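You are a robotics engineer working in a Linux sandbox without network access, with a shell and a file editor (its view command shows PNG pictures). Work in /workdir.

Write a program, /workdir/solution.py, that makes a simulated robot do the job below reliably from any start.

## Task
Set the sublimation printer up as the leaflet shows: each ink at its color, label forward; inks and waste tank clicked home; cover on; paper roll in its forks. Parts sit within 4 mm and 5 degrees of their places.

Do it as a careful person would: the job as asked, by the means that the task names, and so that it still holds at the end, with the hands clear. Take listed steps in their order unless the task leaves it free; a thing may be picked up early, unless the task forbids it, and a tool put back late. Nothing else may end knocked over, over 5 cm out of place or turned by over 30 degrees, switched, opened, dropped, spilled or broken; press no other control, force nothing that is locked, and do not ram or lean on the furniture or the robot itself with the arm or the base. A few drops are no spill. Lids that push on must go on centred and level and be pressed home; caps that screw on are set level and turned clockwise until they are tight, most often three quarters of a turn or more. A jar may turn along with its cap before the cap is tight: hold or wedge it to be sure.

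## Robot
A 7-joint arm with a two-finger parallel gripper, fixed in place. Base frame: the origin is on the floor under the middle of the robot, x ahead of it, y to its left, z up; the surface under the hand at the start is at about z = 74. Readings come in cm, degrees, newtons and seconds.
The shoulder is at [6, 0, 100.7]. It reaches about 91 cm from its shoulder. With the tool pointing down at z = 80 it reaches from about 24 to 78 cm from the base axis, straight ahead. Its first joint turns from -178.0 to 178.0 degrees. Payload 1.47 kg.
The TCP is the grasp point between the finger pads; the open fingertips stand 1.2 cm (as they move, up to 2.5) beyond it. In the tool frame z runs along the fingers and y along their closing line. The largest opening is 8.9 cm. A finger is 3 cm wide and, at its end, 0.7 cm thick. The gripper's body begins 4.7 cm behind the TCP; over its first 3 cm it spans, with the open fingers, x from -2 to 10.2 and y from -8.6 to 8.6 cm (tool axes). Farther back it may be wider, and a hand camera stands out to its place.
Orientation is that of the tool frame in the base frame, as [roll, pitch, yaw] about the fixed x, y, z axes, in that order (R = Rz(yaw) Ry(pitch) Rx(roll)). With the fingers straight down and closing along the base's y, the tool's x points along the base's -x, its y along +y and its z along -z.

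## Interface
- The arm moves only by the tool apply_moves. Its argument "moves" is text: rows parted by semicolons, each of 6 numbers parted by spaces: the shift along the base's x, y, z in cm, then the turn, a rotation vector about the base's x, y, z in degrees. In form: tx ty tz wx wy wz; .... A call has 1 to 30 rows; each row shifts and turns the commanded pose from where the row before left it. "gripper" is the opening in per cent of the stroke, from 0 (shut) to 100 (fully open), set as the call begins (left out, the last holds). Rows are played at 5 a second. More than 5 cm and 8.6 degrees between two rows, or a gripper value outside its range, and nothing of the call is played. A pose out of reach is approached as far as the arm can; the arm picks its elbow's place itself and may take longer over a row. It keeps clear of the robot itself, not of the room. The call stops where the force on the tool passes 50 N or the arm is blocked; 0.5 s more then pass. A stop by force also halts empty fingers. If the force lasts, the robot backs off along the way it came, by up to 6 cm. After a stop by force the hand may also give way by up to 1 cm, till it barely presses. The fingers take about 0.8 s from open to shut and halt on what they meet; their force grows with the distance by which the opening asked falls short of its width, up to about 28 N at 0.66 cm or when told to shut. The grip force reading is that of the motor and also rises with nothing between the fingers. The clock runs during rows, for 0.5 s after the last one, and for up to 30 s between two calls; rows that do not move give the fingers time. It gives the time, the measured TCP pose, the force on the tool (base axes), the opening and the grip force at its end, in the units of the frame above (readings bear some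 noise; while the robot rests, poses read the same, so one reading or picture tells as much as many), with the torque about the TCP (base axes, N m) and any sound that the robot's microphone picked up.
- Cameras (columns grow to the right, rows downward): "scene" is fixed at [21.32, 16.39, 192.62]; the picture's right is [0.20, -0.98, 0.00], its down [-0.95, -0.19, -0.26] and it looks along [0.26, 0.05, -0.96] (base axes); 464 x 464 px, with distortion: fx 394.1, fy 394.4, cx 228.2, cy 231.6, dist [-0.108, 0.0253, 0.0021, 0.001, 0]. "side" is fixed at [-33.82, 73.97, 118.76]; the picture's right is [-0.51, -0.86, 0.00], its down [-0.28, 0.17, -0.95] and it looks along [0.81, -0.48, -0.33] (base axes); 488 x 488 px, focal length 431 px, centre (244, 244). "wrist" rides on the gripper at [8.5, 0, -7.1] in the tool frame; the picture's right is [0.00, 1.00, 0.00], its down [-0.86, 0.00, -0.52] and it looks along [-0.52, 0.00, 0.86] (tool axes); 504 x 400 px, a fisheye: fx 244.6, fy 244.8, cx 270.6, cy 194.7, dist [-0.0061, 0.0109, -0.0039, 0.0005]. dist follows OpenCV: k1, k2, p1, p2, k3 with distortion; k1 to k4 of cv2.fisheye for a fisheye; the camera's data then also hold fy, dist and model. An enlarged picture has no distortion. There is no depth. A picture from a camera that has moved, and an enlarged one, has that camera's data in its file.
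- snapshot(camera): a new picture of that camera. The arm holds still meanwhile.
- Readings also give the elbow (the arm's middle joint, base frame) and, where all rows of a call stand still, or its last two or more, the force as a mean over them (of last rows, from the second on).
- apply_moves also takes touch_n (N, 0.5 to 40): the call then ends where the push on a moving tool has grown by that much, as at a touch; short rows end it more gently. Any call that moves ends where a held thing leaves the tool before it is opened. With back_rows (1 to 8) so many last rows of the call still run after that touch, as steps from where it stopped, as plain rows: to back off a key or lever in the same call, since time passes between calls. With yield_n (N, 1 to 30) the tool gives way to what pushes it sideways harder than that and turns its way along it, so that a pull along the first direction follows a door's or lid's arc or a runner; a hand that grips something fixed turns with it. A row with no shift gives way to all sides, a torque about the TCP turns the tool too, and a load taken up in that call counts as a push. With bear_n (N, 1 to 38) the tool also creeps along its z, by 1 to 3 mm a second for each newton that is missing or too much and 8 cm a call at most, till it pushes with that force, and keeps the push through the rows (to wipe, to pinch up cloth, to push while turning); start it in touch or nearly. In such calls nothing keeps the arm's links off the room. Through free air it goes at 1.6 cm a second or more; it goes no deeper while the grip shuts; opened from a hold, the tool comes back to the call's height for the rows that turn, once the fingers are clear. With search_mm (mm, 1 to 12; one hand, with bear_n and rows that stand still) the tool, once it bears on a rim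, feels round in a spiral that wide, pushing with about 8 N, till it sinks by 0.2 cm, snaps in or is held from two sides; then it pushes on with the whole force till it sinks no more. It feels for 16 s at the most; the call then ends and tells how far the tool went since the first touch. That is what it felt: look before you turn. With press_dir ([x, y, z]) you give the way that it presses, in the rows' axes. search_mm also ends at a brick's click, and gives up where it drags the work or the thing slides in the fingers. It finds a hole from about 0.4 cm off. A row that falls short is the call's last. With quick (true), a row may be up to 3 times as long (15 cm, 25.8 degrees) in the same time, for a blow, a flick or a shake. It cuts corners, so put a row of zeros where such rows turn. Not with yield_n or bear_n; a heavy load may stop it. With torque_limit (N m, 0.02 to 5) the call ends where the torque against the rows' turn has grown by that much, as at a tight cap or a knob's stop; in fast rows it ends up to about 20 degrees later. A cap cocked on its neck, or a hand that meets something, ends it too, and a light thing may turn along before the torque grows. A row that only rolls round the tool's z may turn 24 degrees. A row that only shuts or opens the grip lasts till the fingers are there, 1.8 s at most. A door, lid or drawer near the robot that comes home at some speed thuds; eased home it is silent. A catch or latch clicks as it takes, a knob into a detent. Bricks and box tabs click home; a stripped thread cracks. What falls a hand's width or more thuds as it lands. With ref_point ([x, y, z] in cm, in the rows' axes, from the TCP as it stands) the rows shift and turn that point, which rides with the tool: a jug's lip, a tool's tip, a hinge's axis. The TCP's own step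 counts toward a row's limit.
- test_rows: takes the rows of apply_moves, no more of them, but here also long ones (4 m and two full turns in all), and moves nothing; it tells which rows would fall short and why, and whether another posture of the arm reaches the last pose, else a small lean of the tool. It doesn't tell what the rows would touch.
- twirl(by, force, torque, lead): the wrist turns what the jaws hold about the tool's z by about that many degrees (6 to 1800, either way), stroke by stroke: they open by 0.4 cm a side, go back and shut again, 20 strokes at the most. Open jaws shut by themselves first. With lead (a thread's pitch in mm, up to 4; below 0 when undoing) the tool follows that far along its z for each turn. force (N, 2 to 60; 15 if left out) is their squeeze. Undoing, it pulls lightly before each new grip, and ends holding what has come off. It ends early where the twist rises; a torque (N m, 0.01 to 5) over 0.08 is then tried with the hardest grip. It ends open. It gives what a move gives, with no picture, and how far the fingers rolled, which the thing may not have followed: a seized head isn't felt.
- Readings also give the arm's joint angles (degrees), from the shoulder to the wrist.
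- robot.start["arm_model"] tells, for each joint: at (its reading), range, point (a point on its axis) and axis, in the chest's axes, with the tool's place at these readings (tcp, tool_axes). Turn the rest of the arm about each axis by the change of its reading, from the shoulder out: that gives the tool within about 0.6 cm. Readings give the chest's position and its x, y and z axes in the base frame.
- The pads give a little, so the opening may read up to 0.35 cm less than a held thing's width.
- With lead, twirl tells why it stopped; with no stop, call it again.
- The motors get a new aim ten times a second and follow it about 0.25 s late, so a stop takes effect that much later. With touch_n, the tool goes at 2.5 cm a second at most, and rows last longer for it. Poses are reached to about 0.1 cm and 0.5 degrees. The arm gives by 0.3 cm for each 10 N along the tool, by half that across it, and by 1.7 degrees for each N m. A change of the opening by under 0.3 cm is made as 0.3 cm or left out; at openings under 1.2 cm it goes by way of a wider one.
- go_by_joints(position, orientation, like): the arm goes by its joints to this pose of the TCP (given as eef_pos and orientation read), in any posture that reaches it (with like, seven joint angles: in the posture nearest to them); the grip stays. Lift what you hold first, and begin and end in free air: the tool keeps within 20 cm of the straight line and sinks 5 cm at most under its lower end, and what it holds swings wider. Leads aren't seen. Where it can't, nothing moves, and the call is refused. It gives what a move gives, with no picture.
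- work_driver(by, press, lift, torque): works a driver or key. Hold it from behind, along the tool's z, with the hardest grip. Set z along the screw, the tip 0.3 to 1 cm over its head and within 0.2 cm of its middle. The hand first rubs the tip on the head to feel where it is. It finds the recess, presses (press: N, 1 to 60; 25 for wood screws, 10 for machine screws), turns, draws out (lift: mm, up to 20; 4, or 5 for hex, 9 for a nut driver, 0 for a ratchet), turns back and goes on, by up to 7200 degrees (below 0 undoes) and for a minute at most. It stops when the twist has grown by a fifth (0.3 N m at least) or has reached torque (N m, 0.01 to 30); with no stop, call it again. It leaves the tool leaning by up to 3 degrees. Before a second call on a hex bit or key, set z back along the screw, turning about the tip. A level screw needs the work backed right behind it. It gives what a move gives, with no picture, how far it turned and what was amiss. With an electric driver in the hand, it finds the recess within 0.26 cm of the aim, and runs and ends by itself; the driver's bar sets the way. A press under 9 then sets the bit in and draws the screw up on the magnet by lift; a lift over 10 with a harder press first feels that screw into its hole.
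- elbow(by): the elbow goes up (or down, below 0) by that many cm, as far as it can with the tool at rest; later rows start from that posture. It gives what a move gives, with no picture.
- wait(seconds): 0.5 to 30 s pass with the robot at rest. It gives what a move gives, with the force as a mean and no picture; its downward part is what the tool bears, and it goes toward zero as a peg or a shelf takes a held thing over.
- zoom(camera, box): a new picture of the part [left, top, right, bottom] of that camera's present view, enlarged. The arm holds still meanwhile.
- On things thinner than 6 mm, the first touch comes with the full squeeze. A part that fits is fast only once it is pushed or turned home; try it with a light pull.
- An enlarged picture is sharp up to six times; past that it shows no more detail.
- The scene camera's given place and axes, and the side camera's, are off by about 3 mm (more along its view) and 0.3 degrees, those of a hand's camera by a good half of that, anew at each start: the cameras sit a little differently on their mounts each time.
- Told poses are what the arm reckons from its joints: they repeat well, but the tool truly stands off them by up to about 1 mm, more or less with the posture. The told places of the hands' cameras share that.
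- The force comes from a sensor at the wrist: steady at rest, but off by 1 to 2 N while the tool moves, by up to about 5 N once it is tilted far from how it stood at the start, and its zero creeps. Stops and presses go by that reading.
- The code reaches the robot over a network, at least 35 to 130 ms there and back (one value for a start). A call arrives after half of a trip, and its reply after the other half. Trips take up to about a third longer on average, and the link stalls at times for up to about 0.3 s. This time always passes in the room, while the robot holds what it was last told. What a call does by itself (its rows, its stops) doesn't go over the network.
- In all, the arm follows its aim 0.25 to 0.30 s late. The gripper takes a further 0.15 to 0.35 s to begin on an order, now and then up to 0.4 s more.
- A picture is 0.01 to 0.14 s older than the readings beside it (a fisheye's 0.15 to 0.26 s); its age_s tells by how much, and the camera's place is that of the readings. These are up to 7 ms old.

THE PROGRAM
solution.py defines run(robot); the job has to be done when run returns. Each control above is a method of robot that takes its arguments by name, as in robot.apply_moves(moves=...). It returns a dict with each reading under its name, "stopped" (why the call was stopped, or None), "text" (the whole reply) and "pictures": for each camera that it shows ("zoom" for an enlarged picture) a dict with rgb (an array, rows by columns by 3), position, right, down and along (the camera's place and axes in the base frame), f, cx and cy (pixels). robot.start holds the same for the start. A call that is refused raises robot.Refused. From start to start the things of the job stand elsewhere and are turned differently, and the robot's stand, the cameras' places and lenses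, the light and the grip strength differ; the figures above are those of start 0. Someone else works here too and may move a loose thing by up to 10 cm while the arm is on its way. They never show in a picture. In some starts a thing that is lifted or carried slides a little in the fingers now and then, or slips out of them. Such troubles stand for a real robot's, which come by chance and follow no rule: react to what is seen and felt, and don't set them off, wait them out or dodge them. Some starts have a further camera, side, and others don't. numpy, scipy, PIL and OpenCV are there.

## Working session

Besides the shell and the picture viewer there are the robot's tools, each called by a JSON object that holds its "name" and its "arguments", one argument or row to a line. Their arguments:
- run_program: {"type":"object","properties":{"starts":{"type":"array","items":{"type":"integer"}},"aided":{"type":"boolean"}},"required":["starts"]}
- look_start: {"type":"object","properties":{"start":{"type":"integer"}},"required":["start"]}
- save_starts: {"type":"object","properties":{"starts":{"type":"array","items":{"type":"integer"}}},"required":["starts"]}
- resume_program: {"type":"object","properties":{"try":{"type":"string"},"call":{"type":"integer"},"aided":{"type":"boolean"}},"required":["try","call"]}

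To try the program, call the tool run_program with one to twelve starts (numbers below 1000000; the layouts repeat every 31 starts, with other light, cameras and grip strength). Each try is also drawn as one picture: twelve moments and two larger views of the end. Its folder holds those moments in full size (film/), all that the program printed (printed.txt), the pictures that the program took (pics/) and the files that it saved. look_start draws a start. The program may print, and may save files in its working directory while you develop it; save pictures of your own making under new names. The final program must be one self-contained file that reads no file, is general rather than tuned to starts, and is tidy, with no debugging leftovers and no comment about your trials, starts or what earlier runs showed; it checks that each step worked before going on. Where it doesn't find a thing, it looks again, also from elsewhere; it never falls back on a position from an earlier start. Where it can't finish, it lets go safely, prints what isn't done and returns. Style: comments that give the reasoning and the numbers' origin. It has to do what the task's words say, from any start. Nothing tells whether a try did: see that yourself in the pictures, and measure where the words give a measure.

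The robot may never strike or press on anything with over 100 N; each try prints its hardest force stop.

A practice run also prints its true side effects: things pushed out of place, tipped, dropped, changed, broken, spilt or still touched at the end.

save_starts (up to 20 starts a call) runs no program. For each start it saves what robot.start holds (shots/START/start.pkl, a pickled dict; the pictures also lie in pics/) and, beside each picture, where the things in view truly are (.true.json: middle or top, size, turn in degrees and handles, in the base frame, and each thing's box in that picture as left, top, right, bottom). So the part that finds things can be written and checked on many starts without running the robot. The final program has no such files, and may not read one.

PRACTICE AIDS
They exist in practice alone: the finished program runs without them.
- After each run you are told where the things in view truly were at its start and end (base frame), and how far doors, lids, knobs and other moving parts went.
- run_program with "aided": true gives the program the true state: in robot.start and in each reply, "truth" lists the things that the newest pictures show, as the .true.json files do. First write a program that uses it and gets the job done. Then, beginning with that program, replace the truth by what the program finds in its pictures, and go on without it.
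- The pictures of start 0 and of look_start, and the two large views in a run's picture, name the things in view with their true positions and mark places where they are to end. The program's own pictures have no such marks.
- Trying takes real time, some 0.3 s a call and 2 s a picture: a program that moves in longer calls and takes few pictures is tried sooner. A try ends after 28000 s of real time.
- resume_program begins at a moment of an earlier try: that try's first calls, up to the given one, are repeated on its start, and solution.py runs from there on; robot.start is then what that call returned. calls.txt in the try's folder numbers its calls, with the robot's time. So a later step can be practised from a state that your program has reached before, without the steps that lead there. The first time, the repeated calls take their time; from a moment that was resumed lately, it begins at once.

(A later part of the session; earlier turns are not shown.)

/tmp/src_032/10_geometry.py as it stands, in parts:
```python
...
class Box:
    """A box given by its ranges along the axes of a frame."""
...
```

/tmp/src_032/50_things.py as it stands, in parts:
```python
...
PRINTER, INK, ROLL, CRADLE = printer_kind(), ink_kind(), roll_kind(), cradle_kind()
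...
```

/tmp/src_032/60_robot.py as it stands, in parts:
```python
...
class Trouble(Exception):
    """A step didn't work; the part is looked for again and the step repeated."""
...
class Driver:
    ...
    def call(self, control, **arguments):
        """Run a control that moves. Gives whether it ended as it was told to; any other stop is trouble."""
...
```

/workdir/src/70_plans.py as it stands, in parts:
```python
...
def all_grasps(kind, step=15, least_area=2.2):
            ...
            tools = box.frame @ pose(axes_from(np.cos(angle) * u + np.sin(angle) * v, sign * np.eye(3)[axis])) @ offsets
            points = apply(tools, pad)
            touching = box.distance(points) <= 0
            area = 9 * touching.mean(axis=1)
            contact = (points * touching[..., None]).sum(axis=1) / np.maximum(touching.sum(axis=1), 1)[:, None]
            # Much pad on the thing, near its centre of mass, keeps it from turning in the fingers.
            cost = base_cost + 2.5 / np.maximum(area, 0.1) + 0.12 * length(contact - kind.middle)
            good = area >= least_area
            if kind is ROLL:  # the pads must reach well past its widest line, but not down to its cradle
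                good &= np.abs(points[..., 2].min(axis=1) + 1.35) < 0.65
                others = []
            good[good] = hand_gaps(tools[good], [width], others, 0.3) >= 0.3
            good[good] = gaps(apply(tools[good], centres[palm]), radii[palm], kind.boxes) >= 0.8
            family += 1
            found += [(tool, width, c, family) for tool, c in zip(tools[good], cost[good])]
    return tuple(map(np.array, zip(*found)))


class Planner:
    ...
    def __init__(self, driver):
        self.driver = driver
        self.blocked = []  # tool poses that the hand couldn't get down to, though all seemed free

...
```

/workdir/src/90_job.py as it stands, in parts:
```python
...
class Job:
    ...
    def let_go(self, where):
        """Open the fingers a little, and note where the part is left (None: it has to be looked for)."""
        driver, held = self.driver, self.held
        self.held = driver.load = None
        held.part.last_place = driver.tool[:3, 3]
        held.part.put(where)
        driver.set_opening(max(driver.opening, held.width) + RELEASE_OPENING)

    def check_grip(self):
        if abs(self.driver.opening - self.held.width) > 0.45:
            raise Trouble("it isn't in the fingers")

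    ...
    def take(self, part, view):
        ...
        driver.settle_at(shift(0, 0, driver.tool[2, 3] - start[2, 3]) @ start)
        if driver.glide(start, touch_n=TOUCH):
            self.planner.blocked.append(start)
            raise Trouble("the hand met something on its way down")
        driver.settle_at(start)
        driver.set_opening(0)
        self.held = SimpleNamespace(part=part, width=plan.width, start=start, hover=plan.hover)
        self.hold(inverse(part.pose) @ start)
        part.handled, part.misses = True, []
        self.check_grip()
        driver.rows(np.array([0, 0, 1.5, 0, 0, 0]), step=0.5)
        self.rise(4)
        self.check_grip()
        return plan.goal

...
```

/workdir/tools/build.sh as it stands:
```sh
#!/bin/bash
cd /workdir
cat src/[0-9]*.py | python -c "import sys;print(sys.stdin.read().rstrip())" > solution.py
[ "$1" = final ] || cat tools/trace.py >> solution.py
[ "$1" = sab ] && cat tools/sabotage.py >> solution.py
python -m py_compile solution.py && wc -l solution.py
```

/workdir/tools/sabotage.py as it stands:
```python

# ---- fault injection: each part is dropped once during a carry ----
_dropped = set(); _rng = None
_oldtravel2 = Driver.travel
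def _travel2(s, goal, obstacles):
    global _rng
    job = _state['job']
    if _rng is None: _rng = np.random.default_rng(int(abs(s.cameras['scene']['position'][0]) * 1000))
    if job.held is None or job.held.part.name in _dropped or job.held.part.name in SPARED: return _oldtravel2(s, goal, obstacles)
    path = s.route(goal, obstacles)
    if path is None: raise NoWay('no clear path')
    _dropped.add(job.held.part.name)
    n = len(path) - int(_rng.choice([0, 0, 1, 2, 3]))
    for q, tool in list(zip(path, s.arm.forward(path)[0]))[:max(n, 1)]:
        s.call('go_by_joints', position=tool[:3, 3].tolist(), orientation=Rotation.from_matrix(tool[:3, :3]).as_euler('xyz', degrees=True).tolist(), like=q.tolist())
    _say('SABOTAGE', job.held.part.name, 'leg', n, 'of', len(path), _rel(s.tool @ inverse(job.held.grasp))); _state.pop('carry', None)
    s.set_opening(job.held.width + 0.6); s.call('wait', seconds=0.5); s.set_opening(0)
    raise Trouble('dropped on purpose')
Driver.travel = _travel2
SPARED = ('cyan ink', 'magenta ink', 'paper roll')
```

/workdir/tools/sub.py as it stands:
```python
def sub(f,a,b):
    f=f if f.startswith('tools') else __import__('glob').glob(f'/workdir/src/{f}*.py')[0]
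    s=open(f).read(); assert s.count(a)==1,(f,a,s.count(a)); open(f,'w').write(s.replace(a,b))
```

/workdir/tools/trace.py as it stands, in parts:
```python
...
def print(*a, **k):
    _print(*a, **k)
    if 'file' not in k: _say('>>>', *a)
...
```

{"name": "run_program", "arguments": {
  "starts": [86,91,92,93,94,95]
}}

```text
start 86: the program ran to its end; ended at 775 s after 476 calls; force stops 0; side effects: none; picture: runs/032_start86/film.png
truly, at the start (base frame, cm): ink bay cover middle [30.9, 59.0, 76.9], turned -165.0 degrees; transfer paper roll middle [73.6, 5.4, 77.7], turned 16.0 degrees; waste ink tank middle [49.8, 8.8, 76.9], turned -56.0 degrees; black ink cartridge middle [32.0, 25.8, 75.1], turned 118.0 degrees; cyan ink cartridge middle [22.8, 32.9, 75.1], turned 70.0 degrees; magenta ink cartridge middle [10.3, 48.7, 75.1], turned -180.0 degrees; yellow ink cartridge middle [16.5, 54.3, 75.1], turned 133.0 degrees; sublimation printer middle [47.6, 34.9, 81.8], turned -45.0 degrees; leaflet middle [71.1, 58.6, 97.3], turned -46.0 degrees
truly, at the end (base frame, cm): ink bay cover middle [37.3, 37.7, 87.7], turned 135.0 degrees; transfer paper roll middle [52.7, 40.0, 88.2], turned 135.0 degrees; waste ink tank middle [52.8, 22.3, 84.4], turned -45.0 degrees; black ink cartridge middle [34.2, 40.9, 85.0], turned -45.0 degrees; cyan ink cartridge middle [36.3, 38.8, 85.1], turned -45.0 degrees; magenta ink cartridge middle [38.4, 36.7, 85.0], turned -46.0 degrees; yellow ink cartridge middle [40.5, 34.6, 85.1], turned -46.0 degrees
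cyan ink: the hand met something on its way down
magenta ink: stopped in row 4: the held thing left the tool; the commanded pose is now the measured one
waste tank: stopped in row 7: the held thing left the tool; the commanded pose is now the measured one
The printer is set up.

start 91: the program ran to its end; ended at 833 s after 500 calls; force stops 0; side effects: none; picture: runs/032_start91/film.png
truly, at the start (base frame, cm): ink bay cover middle [51.7, 4.7, 76.9], turned -56.0 degrees; transfer paper roll middle [56.0, -63.0, 77.7], turned -4.0 degrees; waste ink tank middle [41.7, -54.0, 76.9], turned -175.0 degrees; black ink cartridge middle [27.6, -6.3, 75.1], turned -10.0 degrees; cyan ink cartridge middle [31.0, -26.8, 75.1], turned -48.0 degrees; magenta ink cartridge middle [32.4, 4.1, 75.1], turned -31.0 degrees; yellow ink cartridge middle [49.8, 19.2, 75.1], turned 79.0 degrees; sublimation printer middle [48.3, -24.0, 81.8], turned -90.0 degrees
truly, at the end (base frame, cm): ink bay cover middle [43.2, -14.7, 87.7], turned -90.0 degrees; transfer paper roll middle [55.5, -24.1, 88.2], turned 90.0 degrees; waste ink tank middle [43.1, -36.5, 84.4], turned -90.0 degrees; black ink cartridge middle [43.1, -10.2, 85.0], turned -90.0 degrees; cyan ink cartridge middle [43.1, -13.2, 85.0], turned -89.0 degrees; magenta ink cartridge middle [43.1, -16.2, 85.0], turned -91.0 degrees; yellow ink cartridge middle [43.1, -19.2, 85.0], turned -90.0 degrees
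yellow ink: it isn't in the fingers
The printer is set up.

start 92: the program ran to its end; ended at 749 s after 445 calls; force stops 0; side effects: none; picture: runs/032_start92/film.png
truly, at the start (base frame, cm): ink bay cover middle [62.5, 22.1, 76.9], turned -147.0 degrees; transfer paper roll middle [52.6, -31.9, 77.7], turned -10.0 degrees; waste ink tank middle [30.1, -31.6, 76.9], turned 69.0 degrees; black ink cartridge middle [30.6, 10.7, 75.1], turned -7.0 degrees; cyan ink cartridge middle [33.8, 26.3, 75.1], turned 143.0 degrees; magenta ink cartridge middle [55.8, 33.2, 75.1], turned -7.0 degrees; yellow ink cartridge middle [28.0, -4.2, 75.1], turned 163.0 degrees; sublimation printer middle [48.3, -4.0, 81.8], turned -90.0 degrees
truly, at the end (base frame, cm): ink bay cover middle [43.1, 5.3, 87.7], turned -90.0 degrees; transfer paper roll middle [55.5, -4.0, 88.2], turned -90.0 degrees; waste ink tank middle [43.1, -16.5, 84.4], turned 90.0 degrees; black ink cartridge middle [43.1, 9.8, 85.0], turned -90.0 degrees; cyan ink cartridge middle [43.1, 6.8, 85.0], turned -91.0 degrees; magenta ink cartridge middle [43.1, 3.8, 85.0], turned -91.0 degrees; yellow ink cartridge middle [43.1, 0.8, 85.0], turned -90.0 degrees
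The printer is set up.

start 93: the program ran to its end; ended at 1405 s after 852 calls; force stops 0; side effects: none; picture: runs/032_start93/film.png
truly, at the start (base frame, cm): ink bay cover middle [38.6, 59.6, 76.9], turned -84.0 degrees; transfer paper roll middle [62.7, 5.4, 76.8], turned 36.0 degrees; waste ink tank middle [82.5, -1.0, 76.9], turned -116.0 degrees; black ink cartridge middle [24.4, 49.9, 75.1], turned 142.0 degrees; cyan ink cartridge middle [30.3, 18.0, 75.1], turned -127.0 degrees; magenta ink cartridge middle [24.6, 25.8, 75.1], turned -1.0 degrees; yellow ink cartridge middle [38.5, 11.8, 75.1], turned -120.0 degrees; sublimation printer middle [47.6, 27.8, 81.8], turned -45.0 degrees
truly, at the end (base frame, cm): ink bay cover middle [37.2, 30.7, 87.7], turned -45.0 degrees; transfer paper roll middle [52.6, 32.9, 88.2], turned 135.0 degrees; waste ink tank middle [52.7, 15.3, 84.4], turned 135.0 degrees; black ink cartridge middle [34.1, 33.9, 85.0], turned -45.0 degrees; cyan ink cartridge middle [36.3, 31.8, 85.0], turned -46.0 degrees; magenta ink cartridge middle [38.4, 29.6, 85.0], turned -45.0 degrees; yellow ink cartridge middle [40.5, 27.5, 85.0], turned -45.0 degrees
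cover: it isn't in the fingers
cover: stopped in row 4: the held thing left the tool; the commanded pose is now the measured one
paper roll: stopped in row 4: the held thing left the tool; the commanded pose is now the measured one
paper roll: it isn't in the fingers
paper roll: it isn't in the fingers
paper roll: it isn't in the fingers
paper roll: it isn't in the fingers
paper roll: it isn't in the fingers
paper roll: it isn't in the fingers
paper roll: it isn't in the fingers
paper roll: it isn't in the fingers
paper roll: it isn't in the fingers
paper roll: it isn't in the fingers
paper roll: it isn't in the fingers
The printer is set up.

start 94: the program ran to its end; ended at 657 s after 406 calls; force stops 0; side effects: none; picture: runs/032_start94/film.png
truly, at the start (base frame, cm): ink bay cover middle [40.6, 50.4, 76.9], turned 137.0 degrees; transfer paper roll middle [72.8, -7.6, 77.7], turned 72.0 degrees; waste ink tank middle [54.0, -3.3, 76.9], turned -88.0 degrees; black ink cartridge middle [23.1, 41.7, 75.1], turned -28.0 degrees; cyan ink cartridge middle [21.9, 29.0, 75.1], turned 173.0 degrees; magenta ink cartridge middle [35.9, 39.9, 75.1], turned -13.0 degrees; yellow ink cartridge middle [30.6, 19.6, 75.1], turned -37.0 degrees; sublimation printer middle [54.7, 20.7, 81.8], turned -45.0 degrees
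truly, at the end (base frame, cm): ink bay cover middle [44.5, 23.6, 87.7], turned 135.0 degrees; transfer paper roll middle [59.8, 25.8, 88.2], turned 135.0 degrees; waste ink tank middle [59.8, 8.2, 84.4], turned -45.0 degrees; black ink cartridge middle [41.2, 26.8, 85.0], turned -45.0 degrees; cyan ink cartridge middle [43.3, 24.7, 85.0], turned -45.0 degrees; magenta ink cartridge middle [45.5, 22.6, 85.0], turned -45.0 degrees; yellow ink cartridge middle [47.6, 20.5, 85.0], turned -45.0 degrees
black ink: the hand met something on its way down
The printer is set up.

start 95: the program ran to its end; ended at 791 s after 488 calls; force stops 0; side effects: none; picture: runs/032_start95/film.png
truly, at the start (base frame, cm): ink bay cover middle [67.1, 3.9, 76.9], turned 141.0 degrees; transfer paper roll middle [50.6, -62.9, 77.7], turned -1.0 degrees; waste ink tank middle [53.1, -51.2, 76.9], turned 79.0 degrees; black ink cartridge middle [58.0, 16.4, 75.1], turned 28.0 degrees; cyan ink cartridge middle [35.4, 3.9, 75.1], turned 65.0 degrees; magenta ink cartridge middle [46.2, 14.4, 75.1], turned 147.0 degrees; yellow ink cartridge middle [35.1, -9.1, 75.1], turned -102.0 degrees; sublimation printer middle [53.3, -24.0, 81.8], turned -90.0 degrees
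truly, at the end (base frame, cm): ink bay cover middle [48.1, -14.7, 87.7], turned 90.0 degrees; transfer paper roll middle [60.5, -23.9, 88.2], turned 90.0 degrees; waste ink tank middle [48.1, -36.5, 84.4], turned 90.0 degrees; black ink cartridge middle [48.1, -10.2, 85.0], turned -90.0 degrees; cyan ink cartridge middle [48.1, -13.2, 85.0], turned -90.0 degrees; magenta ink cartridge middle [48.1, -16.2, 85.0], turned -90.0 degrees; yellow ink cartridge middle [48.1, -19.2, 85.0], turned -90.0 degrees
cyan ink: stopped in row 4: the held thing left the tool; the commanded pose is now the measured one
magenta ink: stopped in row 4: the held thing left the tool; the commanded pose is now the measured one
The printer is set up.
```

```bash
cd /workdir; grep -n '>>>' runs/032_start93/log.txt; awk '/ADVANCE paper roll/{f=1} f' runs/032_start93/log.txt | grep -v 'survey \(black\|cyan\|magenta\|yellow\|cover\|waste\)' | head -120 | cut -c1-220
```

```text
200:[617] >>> cover: it isn't in the fingers
226:[657] >>> cover: stopped in row 4: the held thing left the tool; the commanded pose is now the measured one
282:[835] >>> paper roll: stopped in row 4: the held thing left the tool; the commanded pose is now the measured one
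306:[878] >>> paper roll: it isn't in the fingers
330:[922] >>> paper roll: it isn't in the fingers
354:[966] >>> paper roll: it isn't in the fingers
378:[1010] >>> paper roll: it isn't in the fingers
401:[1055] >>> paper roll: it isn't in the fingers
425:[1100] >>> paper roll: it isn't in the fingers
449:[1144] >>> paper roll: it isn't in the fingers
472:[1187] >>> paper roll: it isn't in the fingers
496:[1230] >>> paper roll: it isn't in the fingers
520:[1272] >>> paper roll: it isn't in the fingers
544:[1315] >>> paper roll: it isn't in the fingers
580:[1405] >>> The printer is set up.
[797] ADVANCE paper roll
[802]   match paper roll v65 loose 0.92 [26.56 -5.22  2.79 -0.3  -0.11 81.35]
[802] TAKE paper roll
[802] PLAN paper roll 265 cost 1.7 w 5.0 lean 33/15 drop 0.0 home [-16.  32.  11.  97.  30.  64. 125.] [24. 24.  5. 86. 13. 75. 70.]
[821]   match paper roll v66 loose 0.91 [26.58 -5.16  2.71  0.03 -0.43 81.37]
[835]     apply_moves z 85.61 F [0.8 0.1 1.1] w 3.91  stopped in row 4: the held thing left th
[835] >>> paper roll: stopped in row 4: the held thing left the tool; the commanded pose is now the measured one
[835] RECOVER 
[838] SURVEY
[841]   printer v67 0.92 [-0.29  0.18  0.   -0.01  0.   -0.22]
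[841]   match cradle v72 level 0.91 [36.04 -1.57 -0.02 -0.1   0.13 90.11]
[841]   match cradle v72 loose 0.89 [36.04 -1.51 -0.29  0.74  1.12 90.14]
[841]   match paper roll v70 level 0.59 [21.4  -4.02  2.8  -0.09 -0.03 84.04]
[841]   match paper roll v70 level 0.42 [21.08 -4.28  2.8  -0.09 -0.02 92.01]
[841]   match paper roll v72 level 0.82 [21.37 -4.41  2.8  -0.09 -0.   83.96]
[841]   match paper roll v73 level 0.82 [21.37 -4.41  2.8  -0.09 -0.01 83.94]
[841]   survey paper roll [21.37 -4.41  2.8  -0.08 -0.01 83.94]
[841]   survey cradle [36.03 -1.57 -0.01 -0.09  0.07 90.27]
[841] ADVANCE paper roll
[855]   match paper roll v74 loose 0.88 [21.32 -4.4   2.74  0.24 -0.15 83.88]
[855] TAKE paper roll
[855] PLAN paper roll 60 cost 4.6 w 5.0 lean 21/15 drop 0.0 home [ -4.   1.  -0. 126.  26.  55. 123.] [22. 31. -2. 76. 15. 80. 62.]
[863]     joints off [ -4.33   1.22  -0.45 125.9   26.21  54.85 122.62] [-12.5   1.2   7.7 125.9  26.1  54.9 122.6]
[865]   match paper roll v75 loose 0.78 [21.32 -4.4   2.72  0.46 -0.23 83.87]
[878] >>> paper roll: it isn't in the fingers
[878] RECOVER 
[882] SURVEY
[885]   printer v76 0.91 [-0.29  0.18  0.   -0.01  0.01 -0.22]
[885]   match cradle v81 level 0.90 [36.04 -1.58 -0.02 -0.1   0.14 90.12]
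[885]   match cradle v81 loose 0.90 [36.04 -1.51 -0.27  0.8   1.16 90.12]
[885]   match paper roll v77 level 0.31 [-32.76 -22.36   2.8   -0.     0.12 179.17]
[885]   match paper roll v79 level 0.60 [21.45 -4.02  2.8  -0.09 -0.02 83.95]
[885]   match paper roll v79 level 0.42 [21.04 -4.16  2.8  -0.09  0.   91.4 ]
[885]   match paper roll v81 level 0.83 [21.41 -4.42  2.8  -0.09 -0.01 83.88]
[885]   match paper roll v82 level 0.81 [21.41 -4.42  2.8  -0.09 -0.01 83.87]
[885]   survey paper roll [21.41 -4.42  2.8  -0.08 -0.01 83.88]
[885]   survey cradle [36.03 -1.57 -0.01 -0.09  0.07 90.27]
[885] ADVANCE paper roll
[900]   match paper roll v83 loose 0.88 [21.35 -4.46  2.78  0.64 -0.12 83.83]
[900] TAKE paper roll
[900] PLAN paper roll 58 cost 4.6 w 5.0 lean 21/15 drop 0.0 home [ -4.   1.  -0. 126.  26.  55. 123.] [22. 31. -2. 76. 15. 80. 62.]
[909]   match paper roll v84 loose 0.77 [21.36 -4.46  2.77  0.78 -0.12 83.82]
[922] >>> paper roll: it isn't in the fingers
[922] RECOVER 
[927] SURVEY
[929]   printer v85 0.92 [-0.29  0.18  0.   -0.01  0.   -0.22]
[929]   match cradle v90 level 0.90 [36.04 -1.56 -0.02 -0.1   0.15 90.08]
[929]   match cradle v90 loose 0.90 [36.06 -1.49 -0.34 -1.53  0.89 90.05]
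[929]   match paper roll v86 level 0.31 [-32.3  -22.37   3.7   -0.     0.09 179.25]
[929]   match paper roll v88 level 0.66 [21.5  -4.42  2.8  -0.09  0.01 83.94]
[929]   match paper roll v88 level 0.52 [21.44 -4.36  2.8  -0.09  0.02 86.1 ]
[929]   match paper roll v90 level 0.82 [21.5  -4.43  2.8  -0.09  0.02 83.82]
[929]   match paper roll v91 level 0.82 [21.5  -4.42  2.8  -0.09 -0.01 83.75]
[929]   survey paper roll [21.5  -4.43  2.8  -0.08  0.02 83.82]
[929]   survey cradle [36.03 -1.57 -0.01 -0.09  0.07 90.27]
[929] ADVANCE paper roll
[944]   match paper roll v92 loose 0.89 [21.43 -4.45  2.81 -1.6  -0.12 83.79]
[944] TAKE paper roll
[944] PLAN paper roll 58 cost 4.6 w 5.0 lean 21/15 drop 0.0 home [ -4.   1.  -0. 126.  26.  55. 123.] [22. 31. -2. 76. 15. 80. 62.]
[953]   match paper roll v93 loose 0.78 [21.43 -4.43  2.74 -2.46 -0.25 83.76]
[966] >>> paper roll: it isn't in the fingers
[966] RECOVER 
[970] SURVEY
[973]   printer v94 0.92 [-0.29  0.18  0.   -0.01  0.01 -0.22]
[973]   match cradle v99 level 0.90 [36.03 -1.57 -0.02 -0.1   0.14 90.08]
[973]   match cradle v99 loose 0.90 [36.06 -1.49 -0.37 -1.4   0.89 90.06]
[973]   match paper roll v95 level 0.32 [-32.31 -22.37   3.7   -0.     0.09 179.2 ]
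[973]   match paper roll v97 level 0.65 [21.52 -4.42  2.8  -0.09 -0.01 83.92]
[973]   match paper roll v97 level 0.50 [21.48 -4.36  2.8  -0.09 -0.01 86.22]
[973]   match paper roll v99 level 0.83 [21.52 -4.43  2.8  -0.09 -0.01 83.8 ]
[973]   match paper roll v100 level 0.83 [21.52 -4.43  2.8  -0.09 -0.01 83.75]
[973]   survey paper roll [21.52 -4.43  2.8  -0.08 -0.01 83.8 ]
[973]   survey cradle [36.03 -1.57 -0.01 -0.09  0.07 90.27]
[973] ADVANCE paper roll
[987]   match paper roll v101 loose 0.88 [21.47 -4.42  2.76 -2.04 -0.17 83.73]
[987] TAKE paper roll
[987] PLAN paper roll 60 cost 4.6 w 5.0 lean 21/15 drop 0.0 home [ -4.   1.  -0. 126.  26.  55. 123.] [22. 31. -2. 76. 15. 80. 62.]
[997]   match paper roll v102 loose 0.78 [21.46 -4.41  2.72  0.21 -0.28 83.71]
[1010] >>> paper roll: it isn't in the fingers
[1010] RECOVER 
[1014] SURVEY
[1017]   printer v103 0.92 [-0.29  0.18  0.   -0.01  0.01 -0.22]
[1017]   match cradle v108 level 0.91 [36.03 -1.58 -0.02 -0.1   0.13 90.07]
[1017]   match cradle v108 loose 0.89 [36.03 -1.5  -0.3   0.91  1.18 90.08]
[1017]   match paper roll v106 level 0.66 [21.55 -4.41  2.8  -0.09 -0.02 83.89]
[1017]   match paper roll v106 level 0.42 [21.25 -4.28  2.8  -0.09 -0.01 89.66]
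[1017]   match paper roll v108 level 0.82 [21.55 -4.43  2.8  -0.09 -0.   83.8 ]
[1017]   match paper roll v109 level 0.83 [21.55 -4.43  2.8  -0.09 -0.   83.77]
[1017]   survey paper roll [21.55 -4.43  2.8  -0.08 -0.   83.77]
[1017]   survey cradle [36.03 -1.57 -0.01 -0.09  0.07 90.27]
[1017] ADVANCE paper roll
[1031]   match paper roll v110 loose 0.88 [21.49 -4.46  2.77  0.51 -0.12 83.72]
[1031] TAKE paper roll
[1031] PLAN paper roll 60 cost 4.6 w 5.0 lean 21/15 drop 0.0 home [ -5.   1.  -0. 126.  26.  55. 123.] [22. 31. -2. 76. 15. 80. 62.]
[1041]   match paper roll v111 loose 0.78 [21.5  -4.46  2.76  0.84 -0.16 83.7 ]
[1055] >>> paper roll: it isn't in the fingers
[1055] RECOVER 
[1059] SURVEY
[1062]   printer v112 0.92 [-0.29  0.18  0.   -0.01  0.01 -0.22]
[1062]   match cradle v117 level 0.91 [36.04 -1.58 -0.02 -0.1   0.13 90.12]
[1062]   match cradle v117 loose 0.88 [36.04 -1.5  -0.31  1.18  1.17 90.11]
[1062]   match paper roll v113 level 0.29 [-32.51 -22.37   2.8   -0.     0.11 179.23]
[1062]   match paper roll v115 level 0.65 [21.54 -4.41  2.8  -0.09 -0.03 83.93]
[1062]   match paper roll v115 level 0.45 [22.31 -4.15  2.8  -0.09 -0.03 78.87]
[1062]   match paper roll v117 level 0.84 [21.55 -4.43  2.8  -0.09 -0.02 83.8 ]
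[1062]   match paper roll v118 level 0.83 [21.55 -4.43  2.8  -0.09 -0.01 83.78]
[1062]   survey paper roll [21.55 -4.43  2.8  -0.08 -0.02 83.8 ]
[1062]   survey cradle [36.03 -1.57 -0.01 -0.09  0.07 90.27]
[1062] ADVANCE paper roll
[1076]   match paper roll v119 loose 0.88 [21.5  -4.45  2.77  0.34 -0.09 83.75]
[1076] TAKE paper roll
[1076] PLAN paper roll 60 cost 4.6 w 5.0 lean 21/15 drop 0.0 home [ -5.   1.  -0. 126.  26.  55. 123.] [22. 31. -2. 76. 15. 80. 62.]
[1086]   match paper roll v120 loose 0.78 [21.48 -4.42  2.7  -2.   -0.3  83.7 ]
[1100] >>> paper roll: it isn't in the fingers
[1100] RECOVER 
[1104] SURVEY
[1107]   printer v121 0.92 [-0.29  0.18  0.   -0.01  0.   -0.22]
[1107]   match cradle v126 level 0.88 [36.05 -1.57 -0.02 -0.1   0.14 90.15]
[1107]   match cradle v126 loose 0.90 [36.06 -1.5  -0.28 -1.69  0.99 90.11]
[1107]   match paper roll v122 level 0.27 [-29.88 -22.4    3.7   -0.     0.11 179.3 ]
```

View /workdir/runs/032_start93/film.png

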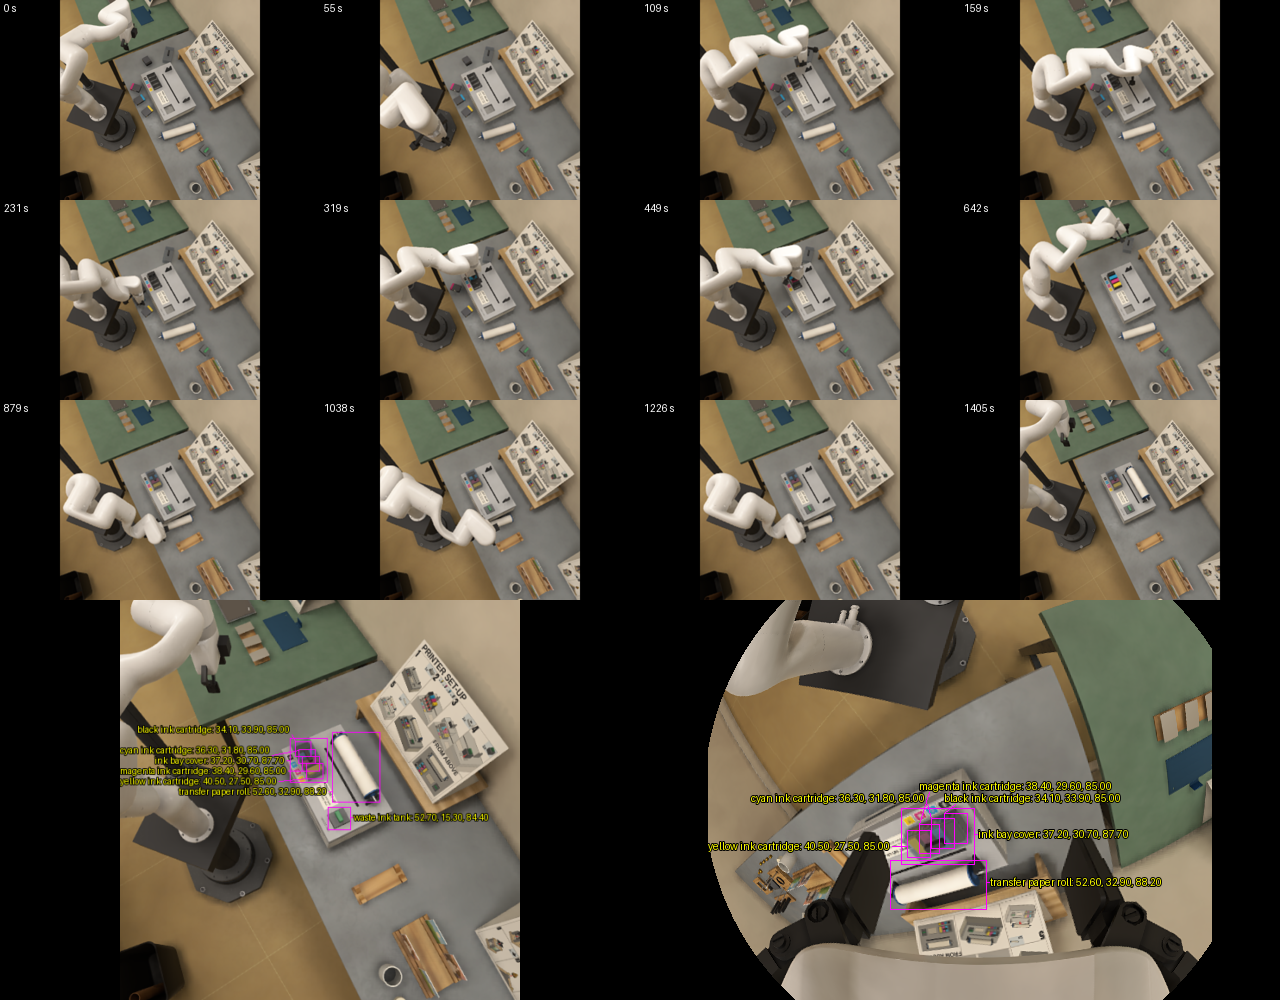

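```bash
cd /workdir; ls runs/032_start93; awk '$0 ~ /8[67][0-9]\.[0-9]/' runs/032_start93/calls.txt | cut -c1-260 | head -30; sed -n 540,580p runs/032_start93/log.txt | cut -c1-200
```

```text
calls.txt
film
film.png
log.txt
pics
printed.txt
solution.py
views.pkl
523 861.4 s apply_moves
524 862.6 s go_by_joints
525 863.4 s apply_moves
526 864.6 s wait
527 864.7 s zoom
528 866.4 s apply_moves
529 867.7 s apply_moves
530 873.9 s apply_moves
531 875.1 s apply_moves
532 876.4 s apply_moves
533 878.1 s apply_moves
534 879.2 s wait
[1293]   match paper roll v164 loose 0.88 [21.6  -4.42  2.78  0.64 -0.07 83.59]
[1293] TAKE paper roll
[1293] PLAN paper roll 60 cost 4.6 w 5.0 lean 21/15 drop 0.0 home [ -5.   1.  -0. 126.  26.  55. 123.] [22. 31. -2. 76. 15. 80. 62.]
[1303]   match paper roll v165 loose 0.78 [21.61 -4.42  2.78  1.03 -0.15 83.57]
[1315] >>> paper roll: it isn't in the fingers
[1315] RECOVER 
[1320] SURVEY
[1322]   printer v166 0.92 [-0.29  0.18  0.   -0.01  0.   -0.22]
[1322]   match cradle v171 level 0.90 [36.04 -1.58 -0.02 -0.1   0.13 90.12]
[1322]   match cradle v171 loose 0.89 [36.04 -1.51 -0.28  0.89  1.17 90.13]
[1322]   match paper roll v167 level 0.31 [-32.63 -22.36   2.8   -0.     0.05 179.3 ]
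[1322]   match paper roll v169 level 0.66 [21.68 -4.39  2.8  -0.09 -0.02 83.68]
[1322]   match paper roll v169 level 0.43 [22.41 -4.65  2.8  -0.09 -0.01 79.24]
[1322]   match paper roll v171 level 0.83 [21.69 -4.4   2.8  -0.09 -0.01 83.64]
[1322]   match paper roll v172 level 0.83 [21.68 -4.4   2.8  -0.09 -0.   83.58]
[1322]   survey black ink [-13.84  -5.21   7.6    0.     0.     0.  ]
[1322]   survey cyan ink [-10.82  -5.21   7.6    0.     0.     0.  ]
[1322]   survey magenta ink [-7.81 -5.21  7.6   0.    0.    0.  ]
[1322]   survey yellow ink [-4.79 -5.21  7.6   0.    0.    0.  ]
[1322]   survey cover [  -9.36   -5.17   10.63   -0.01    0.23 -179.74]
[1322]   survey waste tank [12.53 -5.21  7.5   0.    0.    0.  ]
[1322]   survey paper roll [21.69 -4.4   2.8  -0.08 -0.01 83.64]
[1322]   survey cradle [36.03 -1.57 -0.01 -0.09  0.07 90.27]
[1322] ADVANCE paper roll
[1337]   match paper roll v173 loose 0.89 [21.64 -4.44  2.8  -1.66 -0.06 83.6 ]
[1337] TAKE paper roll
[1337] PLAN paper roll 90 cost 4.3 w 5.0 lean 33/15 drop 0.0 home [  3.  30.  -4.  87.  36.  74. -49.] [  29.   20.    6.   91.   13.   72. -104.]
[1352]   match paper roll v174 loose 0.85 [21.62 -4.35  2.65  1.52 -0.52 83.48]
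[1369] SET_DOWN 
[1378]     carried (23, 1, 22) (17, 2, 23) (12, 3, 24) (6, 5, 26) (1, 6, 27) (-5, 7, 29) (-5, 7, 25)
[1379]   in hand v175 [0. 0. 0. 0. 0. 0.] w 5.02
[1388]     apply_moves z 89.63 F [ 0.7 -1.2 -1.8] w 5.02  stopped in row 19: the force on the tool
[1392] ADVANCE paper roll
[1395]     joints off [  44.25   -4.25    1.75  100.     -9.48   75.49 -132.31] [  32.9   -4.5   12.5  100.2   -8.4   75.2 -132.9]
[1396]   match paper roll v176 loose 0.89 [ -0.08   7.15  14.14  -0.17  -0.01 179.87]
[1396]   offset paper roll [-0.08 -0.07 -0.06] 0.1 deg
[1396] ADVANCE cover
[1401]   match cover v177 loose 0.92 [  -9.33   -5.25   10.56   -0.05   -0.12 -179.75]
[1401]   offset cover [-0.01 -0.04 -0.14] 0.3 deg
[1401] RECOVER 
[1405] >>> The printer is set up.
```

```bash
cd /workdir; cat > solution.py <<'E'
import numpy as np, cv2
def run(robot):
    def say(r): print(r['time'], r['eef_pos'], r['width'], r['grasp_force'], r['wrist_force'], r['ft_torque'], r['stopped'], r.get('heard'))
    say(robot.start)
    ims=[]
    def pic():
        ims.append(robot.snapshot(camera='wrist')['pictures']['wrist']['rgb'])
    pic()
    say(robot.apply_moves(moves='0 0 0.5 0 0 0;0 0 0.5 0 0 0;0 0 0.5 0 0 0')); pic()
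    for i in range(4):
        say(robot.apply_moves(moves='0 0 1 0 0 0;0 0 1 0 0 0')); pic()
    cv2.imwrite('m.png',np.vstack([np.hstack(ims[:3]),np.hstack(ims[3:])])[:,:,::-1])
E
```

```text
(no output)
```

{"name": "resume_program", "arguments": {
  "try": "032_start93",
  "call": 531
}}

```text
start 93: the program ran to its end; ended at 881 s after 11 calls; force stops 0; side effects: none; picture: runs/033_start93/film.png
truly, at the start (base frame, cm): ink bay cover middle [38.6, 59.6, 76.9], turned -84.0 degrees; transfer paper roll middle [62.7, 5.4, 76.8], turned 36.0 degrees; waste ink tank middle [82.5, -1.0, 76.9], turned -116.0 degrees; black ink cartridge middle [24.4, 49.9, 75.1], turned 142.0 degrees; cyan ink cartridge middle [30.3, 18.0, 75.1], turned -127.0 degrees; magenta ink cartridge middle [24.6, 25.8, 75.1], turned -1.0 degrees; yellow ink cartridge middle [38.5, 11.8, 75.1], turned -120.0 degrees; sublimation printer middle [47.6, 27.8, 81.8], turned -45.0 degrees
truly, at the end (base frame, cm): ink bay cover middle [37.2, 30.7, 87.7], turned -45.0 degrees; transfer paper roll middle [59.6, 9.6, 76.8], turned 39.0 degrees; waste ink tank middle [52.7, 15.3, 84.4], turned 135.0 degrees; black ink cartridge middle [34.1, 33.9, 85.0], turned -45.0 degrees; cyan ink cartridge middle [36.3, 31.8, 85.0], turned -46.0 degrees; magenta ink cartridge middle [38.4, 29.6, 85.0], turned -45.0 degrees; yellow ink cartridge middle [40.5, 27.5, 85.0], turned -45.0 degrees; roll cradle middle [72.0, 1.3, 75.1], turned -45.0 degrees; sublimation printer middle [47.6, 27.8, 81.8], turned -45.0 degrees; dog picture pane middle [84.9, -14.6, 79.1], turned -45.0 degrees; diffuser tube middle [81.9, -24.2, 77.5], turned -135.0 degrees; hills picture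 pane middle [91.4, -8.1, 79.1], turned -45.0 degrees
875.1 [52.07, 3.22, 77.78] 6.57 0.1 [0.8, 0.0, 0.4] [-0.01, 0.14, 0.04] None None
876.5 [52.01, 3.19, 79.28] 6.57 0.1 [0.8, 0.0, 0.4] [-0.01, 0.14, 0.04] None None
877.7 [51.97, 3.19, 81.21] 6.57 0.1 [0.6, 0.0, 0.5] [-0.01, 0.11, 0.04] None None
878.8 [51.92, 3.17, 83.25] 6.57 0.2 [0.7, 0.2, 0.2] [-0.02, 0.12, 0.04] None None
880.0 [52.01, 3.16, 85.25] 6.57 0.0 [0.7, 0.0, 0.4] [0.0, 0.12, 0.03] None None
881.2 [51.92, 3.21, 87.27] 6.57 0.1 [0.9, 0.0, 0.4] [-0.01, 0.14, 0.05] None None
```

```bash
cd /workdir; cat > solution.py <<'E'
import numpy as np, cv2
def run(robot):
    def say(r): print(r['time'], r['eef_pos'], r['width'], r['grasp_force'], r['wrist_force'], r['ft_torque'], r['stopped'], r.get('heard'))
    say(robot.start)
    ims=[]
    def pic():
        ims.append(robot.snapshot(camera='wrist')['pictures']['wrist']['rgb'])
    pic()
    say(robot.apply_moves(moves='0 0 0 0 0 0',gripper=0)); pic()
    say(robot.apply_moves(moves='0 0 0.5 0 0 0;0 0 0.5 0 0 0;0 0 0.5 0 0 0')); pic()
    for i in range(3):
        say(robot.apply_moves(moves='0 0 1 0 0 0;0 0 1 0 0 0')); pic()
    cv2.imwrite('m.png',np.vstack([np.hstack(ims[:3]),np.hstack(ims[3:])])[:,:,::-1])
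E
```

```text
(no output)
```

{"name": "resume_program", "arguments": {
  "try": "032_start93",
  "call": 531
}}

```text
start 93: the program ran to its end; ended at 882 s after 11 calls; force stops 0; side effects: pr roll is still touched; picture: runs/034_start93/film.png
truly, at the start (base frame, cm): ink bay cover middle [38.6, 59.6, 76.9], turned -84.0 degrees; transfer paper roll middle [62.7, 5.4, 76.8], turned 36.0 degrees; waste ink tank middle [82.5, -1.0, 76.9], turned -116.0 degrees; black ink cartridge middle [24.4, 49.9, 75.1], turned 142.0 degrees; cyan ink cartridge middle [30.3, 18.0, 75.1], turned -127.0 degrees; magenta ink cartridge middle [24.6, 25.8, 75.1], turned -1.0 degrees; yellow ink cartridge middle [38.5, 11.8, 75.1], turned -120.0 degrees; sublimation printer middle [47.6, 27.8, 81.8], turned -45.0 degrees
truly, at the end (base frame, cm): ink bay cover middle [37.2, 30.7, 87.7], turned -45.0 degrees; transfer paper roll middle [58.8, 9.5, 80.5], turned 42.0 degrees; waste ink tank middle [52.7, 15.3, 84.4], turned 135.0 degrees; black ink cartridge middle [34.1, 33.9, 85.0], turned -45.0 degrees; cyan ink cartridge middle [36.3, 31.8, 85.0], turned -46.0 degrees; magenta ink cartridge middle [38.4, 29.6, 85.0], turned -45.0 degrees; yellow ink cartridge middle [40.5, 27.5, 85.0], turned -45.0 degrees; roll cradle middle [72.0, 1.3, 75.1], turned -45.0 degrees; sublimation printer middle [47.6, 27.8, 81.8], turned -45.0 degrees; dog picture pane middle [84.9, -14.6, 79.1], turned -45.0 degrees; diffuser tube middle [81.9, -24.2, 77.5], turned -135.0 degrees; hills picture pane middle [91.4, -8.1, 79.1], turned -45.0 degrees
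875.1 [52.07, 3.22, 77.78] 6.57 0.1 [0.8, 0.0, 0.4] [-0.01, 0.14, 0.04] None None
877.0 [52.07, 3.22, 77.78] 5.51 27.3 [1.0, 0.0, 0.5] [0.0, 0.14, 0.06] None None
878.4 [52.03, 3.24, 79.27] 5.51 28.0 [1.3, -0.1, -2.2] [-0.06, 0.18, -0.02] None None
879.6 [52.02, 3.19, 81.24] 5.51 28.0 [1.8, -0.9, -2.3] [-0.08, 0.17, -0.04] None None
880.7 [52.05, 3.16, 83.31] 5.51 28.0 [1.4, -1.1, -1.9] [-0.07, 0.17, -0.04] None None
881.9 [52.12, 3.17, 85.25] 5.51 27.8 [3.5, -2.3, -2.6] [-0.14, 0.11, -0.09] None None
```

View /workdir/runs/034_start93/m.png

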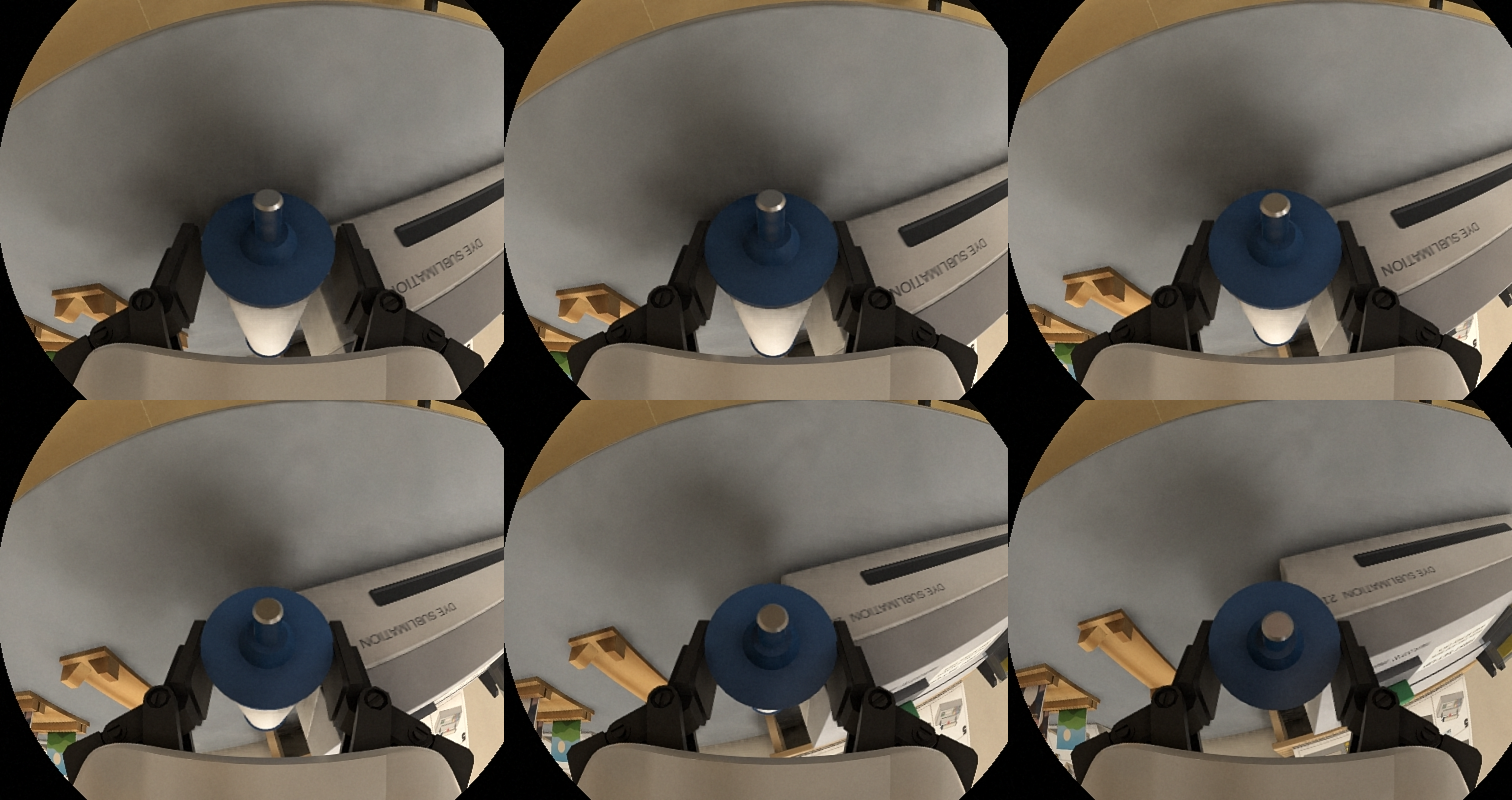

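```bash
cd /workdir; python - <<'E'
exec(open('/workdir/tools/sub.py').read())
sub('70','''            if kind is ROLL:  # the pads must reach well past its widest line, but not down to its cradle
                good &= np.abs(points[..., 2].min(axis=1) + 1.35) < 0.65
                others = []''','''            if kind is ROLL:  # the pads must reach well past its widest line, but not down to its cradle
                good &= np.abs(points[..., 2].min(axis=1) + 1.35) < 0.65
                others = [Box(xs, (-2.8, 2.8), (-2.8, 2.8)) for xs in ((10.6, 11.2), (-11.2, -10.6))]  # its flanges''')
sub('90','''        part.handled, part.misses = True, []
        self.check_grip()
''','''        part.handled, part.misses = True, []
        if not self.gripping():
            self.planner.blocked.append(start)
            raise Trouble("the fingers didn't shut on it as planned")
''')
sub('90','''    def check_grip(self):
        if abs(self.driver.opening - self.held.width) > 0.45:
''','''    def gripping(self):
        """The pads give by up to 0.35 cm, so the opening tells the held part's width that closely."""
        return abs(self.driver.opening - self.held.width) < 0.45

    def check_grip(self):
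        if not self.gripping():
''')
sub('90','''        driver, held = self.driver, self.held
        driver.call("wait", seconds=0.5)
        if held and abs(driver.opening - held.width) > 0.45:
''','''        self.driver.call("wait", seconds=0.5)
        if self.held and not self.gripping():
''')
sub('70',"# tool poses that the hand couldn't get down to, though all seemed free","# tool poses at which a grasp failed, though all seemed free")
E
tools/build.sh; cat tools/lib.py | head -60; grep -n 'hand met\|isn.t in the f' -B6 runs/032_start86/log.txt runs/032_start94/log.txt runs/032_start91/log.txt | cut -c1-230; sed -n 192,200p runs/032_start93/log.txt | cut -c1-200
```

```text
2072 solution.py
import glob, json, pickle, time, sys, os
for _f in sorted(glob.glob('/workdir/src/[1-9]*.py')):
    exec(compile(open(_f).read(), _f, 'exec'))
def load_pic(path):
    j=json.load(open(path[:-4]+'.json')); j=j.get('camera',j)
    j['rgb']=cv2.imread(path)[...,::-1].copy(); return j
def truth(s):
    th={}
    for f in glob.glob(f'/workdir/shots/{s%31}/pics/*.true.json'):
        for t in json.load(open(f))['things']: th[t['name']]=t
    return th
def true_printer(s):
    t=truth(s).get('sublimation printer',dict(centre=[0,0],yaw=0)); return shift(*t['centre'][:2],74)@turn(Z,t['yaw'])
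def save(f,im): cv2.imwrite(f,np.clip(im,0,255).astype(np.uint8)[...,::-1])
def mont(ims,n):
    h=max(i.shape[0] for i in ims); w=max(i.shape[1] for i in ims)
    M=np.zeros((h*((len(ims)+n-1)//n),w*n,3),np.uint8)
    for k,i in enumerate(ims): M[(k//n)*h:(k//n)*h+i.shape[0],(k%n)*w:(k%n)*w+i.shape[1]]=i if i.ndim==3 else i[...,None]
    return M
def draw(view,items,im=None,text=''):
    im=np.clip(view.rgb,0,255).astype(np.uint8).copy() if im is None else im
    for shape,P,col in items:
        pts,_=shape.seen_from(apply(inverse(P),view.eye)); pts=apply(P,pts); pts=pts[view.sees(pts)]
        for u in view.pixels(apply(inverse(view.camera),pts)): cv2.circle(im,(int((u[0]-.5)*8),int((u[1]-.5)*8)),8,col,-1,cv2.LINE_AA,3)
    if text: cv2.putText(im,text,(4,16),0,.5,(255,255,0),1,cv2.LINE_AA)
    return im
PRINTERS={13:(51.08,24.26,-45),15:(47.55,34.8,-45),26:(48.28,-18.99,-90),2:(53.6,-23.93,-90),12:(47.34,27.14,-45)}
NAMES={'black ink':'black ink cartridge','cyan ink':'cyan ink cartridge','magenta ink':'magenta ink cartridge','yellow ink':'yellow ink cartridge','cover':'ink bay cover','waste tank':'waste ink tank','paper roll':'transfer paper roll','cradle':'roll cradle'}
def true_pose(name,t):
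    c=np.array(t['centre'])
    if 'ink'==name[-3:]: return shift(c)@turn(Z,t['yaw'])@turn(Y,-90)@shift(0,0,-3.5)
    if name=='paper roll': return shift(c)@turn(Z,t['yaw'])
    if name=='cradle': return shift(c[0],c[1],74)@turn(Z,t['yaw']+90)
    return shift(c[0],c[1],74)@turn(Z,t['yaw'])
class FakeRobot:
    class Refused(Exception): pass
    def __init__(s,n): s.start=pickle.load(open(f'/workdir/shots/{n}/start.pkl','rb'))
def printer_of(s):
    s%=31
    if s in PRINTERS: x,y,a=PRINTERS[s]; return shift(x,y,74)@turn(Z,a)
    return true_printer(s) if 'sublimation printer' in truth(s) else None
runs/032_start86/log.txt-70-[141] PLAN cyan ink 252 cost 4.7 w 5.0 lean 15/15 drop 0.0 [ 7.  -4.5 11.8 -1.  -0.   0. ] [ 63.   3.   0. 133.  -2.  58.  -5.] [ 26.  13.   4. 112.  16.  60.  66.]
runs/032_start86/log.txt-71-[160]     joints off [ 63.33  -0.75   0.23 130.68  -1.88  65.02  -5.28] [ 54.2  -0.5   9.3 130.5  -1.8  65.2  -5.3]
runs/032_start86/log.txt-72-[161]     joints off [ 63.32   3.39   0.2  133.31  -2.04  58.26  -5.05] [ 54.    3.7   9.5 133.1  -2.7  58.4  -4.3]
runs/032_start86/log.txt-73-[163]   match cyan ink v16 level 0.76 [-17.65 -15.71   0.93   0.43  -0.9   -0.  ]
runs/032_start86/log.txt-74-[163]   match cyan ink v16 loose 0.84 [-17.67 -15.74   0.74   0.43  -0.9    0.03]
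runs/032_start86/log.txt-75-[169]     apply_moves z 78.49 F [-1.   0.   1.4] w 6.59  stopped in row 2: the force on the tool 
runs/032_start86/log.txt:76:[169] >>> cyan ink: the hand met something on its way down
--
runs/032_start94/log.txt-44-[59]   label True x up
runs/032_start94/log.txt-45-[59] TAKE black ink
runs/032_start94/log.txt-46-[59] PLAN black ink 8 cost 2.8 w 5.0 lean 45/45 drop 1.9 home [ 89.  22.  -1. 115. -41.  72. 140.] [ 13.  13.   4. 112.  38.  83.  46.]
runs/032_start94/log.txt-47-[74]   match black ink v12 level 0.98 [-33.87  -6.44   0.96  -0.96  -0.29  -0.  ]
runs/032_start94/log.txt-48-[74]   match black ink v12 loose 0.98 [-33.87  -6.46   0.92  -0.96  -0.29   0.  ]
runs/032_start94/log.txt-49-[80]     apply_moves z 78.66 F [0.3 1.  1.1] w 6.60  stopped in row 2: the force on the tool 
runs/032_start94/log.txt:50:[80] >>> black ink: the hand met something on its way down
--
runs/032_start91/log.txt-180-[517]   match yellow ink v46 loose 0.94 [-46.29  -0.33   1.13   0.85   0.53  -0.  ]
runs/032_start91/log.txt-181-[517]   label True x up
runs/032_start91/log.txt-182-[517] TAKE yellow ink
runs/032_start91/log.txt-183-[517] PLAN yellow ink 13 cost 2.9 w 5.0 lean 45/45 drop 1.9 home [  -4.   28.    9.  108.   37.   72. -137.] [-50.  16.   3. 101.  29.  98.  39.]
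runs/032_start91/log.txt-184-[528]   match yellow ink v47 level 0.84 [-46.26  -0.36   1.09   0.85   0.53  -0.  ]
runs/032_start91/log.txt-185-[528]   match yellow ink v47 loose 0.83 [-46.26  -0.36   1.08   0.85   0.53  -0.  ]
runs/032_start91/log.txt:186:[538] >>> yellow ink: it isn't in the fingers
[587]     apply_moves z 90.94 F [-0.5 -1.9 20.1] w 0.00 snap 
[589] ADVANCE cover
[595]   match cover v39 level 0.93 [-28.71  16.18  -0.08  -0.     0.37 141.44]
[595]   match cover v39 loose 0.92 [-28.73  16.22  -0.17  -0.21   0.13 141.42]
[595] TAKE cover
[595] PLAN cover 32 cost 1.6 w 1.3 lean 0/0 drop 0.0 home [ 58.  48.   5.  61.  -4.  71. 146.] [ 42.  -6.   1. 121.   0.  65.  89.]
[608]   match cover v40 level 0.84 [-28.71  16.19  -0.12  -0.04   0.47 141.46]
[608]   match cover v40 loose 0.83 [-28.71  16.2   -0.12  -0.09   0.48 141.46]
[617] >>> cover: it isn't in the fingers
```

{"name": "look_start", "arguments": {
  "start": 5
}}

```text
time: 0.0
eef_pos: [40.61, 4.65, 103.26]
orientation: [180.0, 0.0, 180.0]
wrist_force: [0.0, 0.0, 0.0]
ft_torque: [0.0, 0.0, 0.0]
width: 8.88
grasp_force: 0.0
joint angles: [80.1, -49.1, -50.6, 127.8, -35.8, 88.7, -137.5]
elbow: [6.6, -20.4, 122.39]
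chest position: [-0.0, -0.02, 100.7]
chest axes: [[1.0, 0.0002, 0.0], [-0.0002, 1.0, 0.0], [0.0, 0.0, 1.0]]
pictures: runs/035_start5/pics/000_scene.png, runs/035_start5/pics/000_wrist.png, runs/035_start5/pics/000_side.png
```

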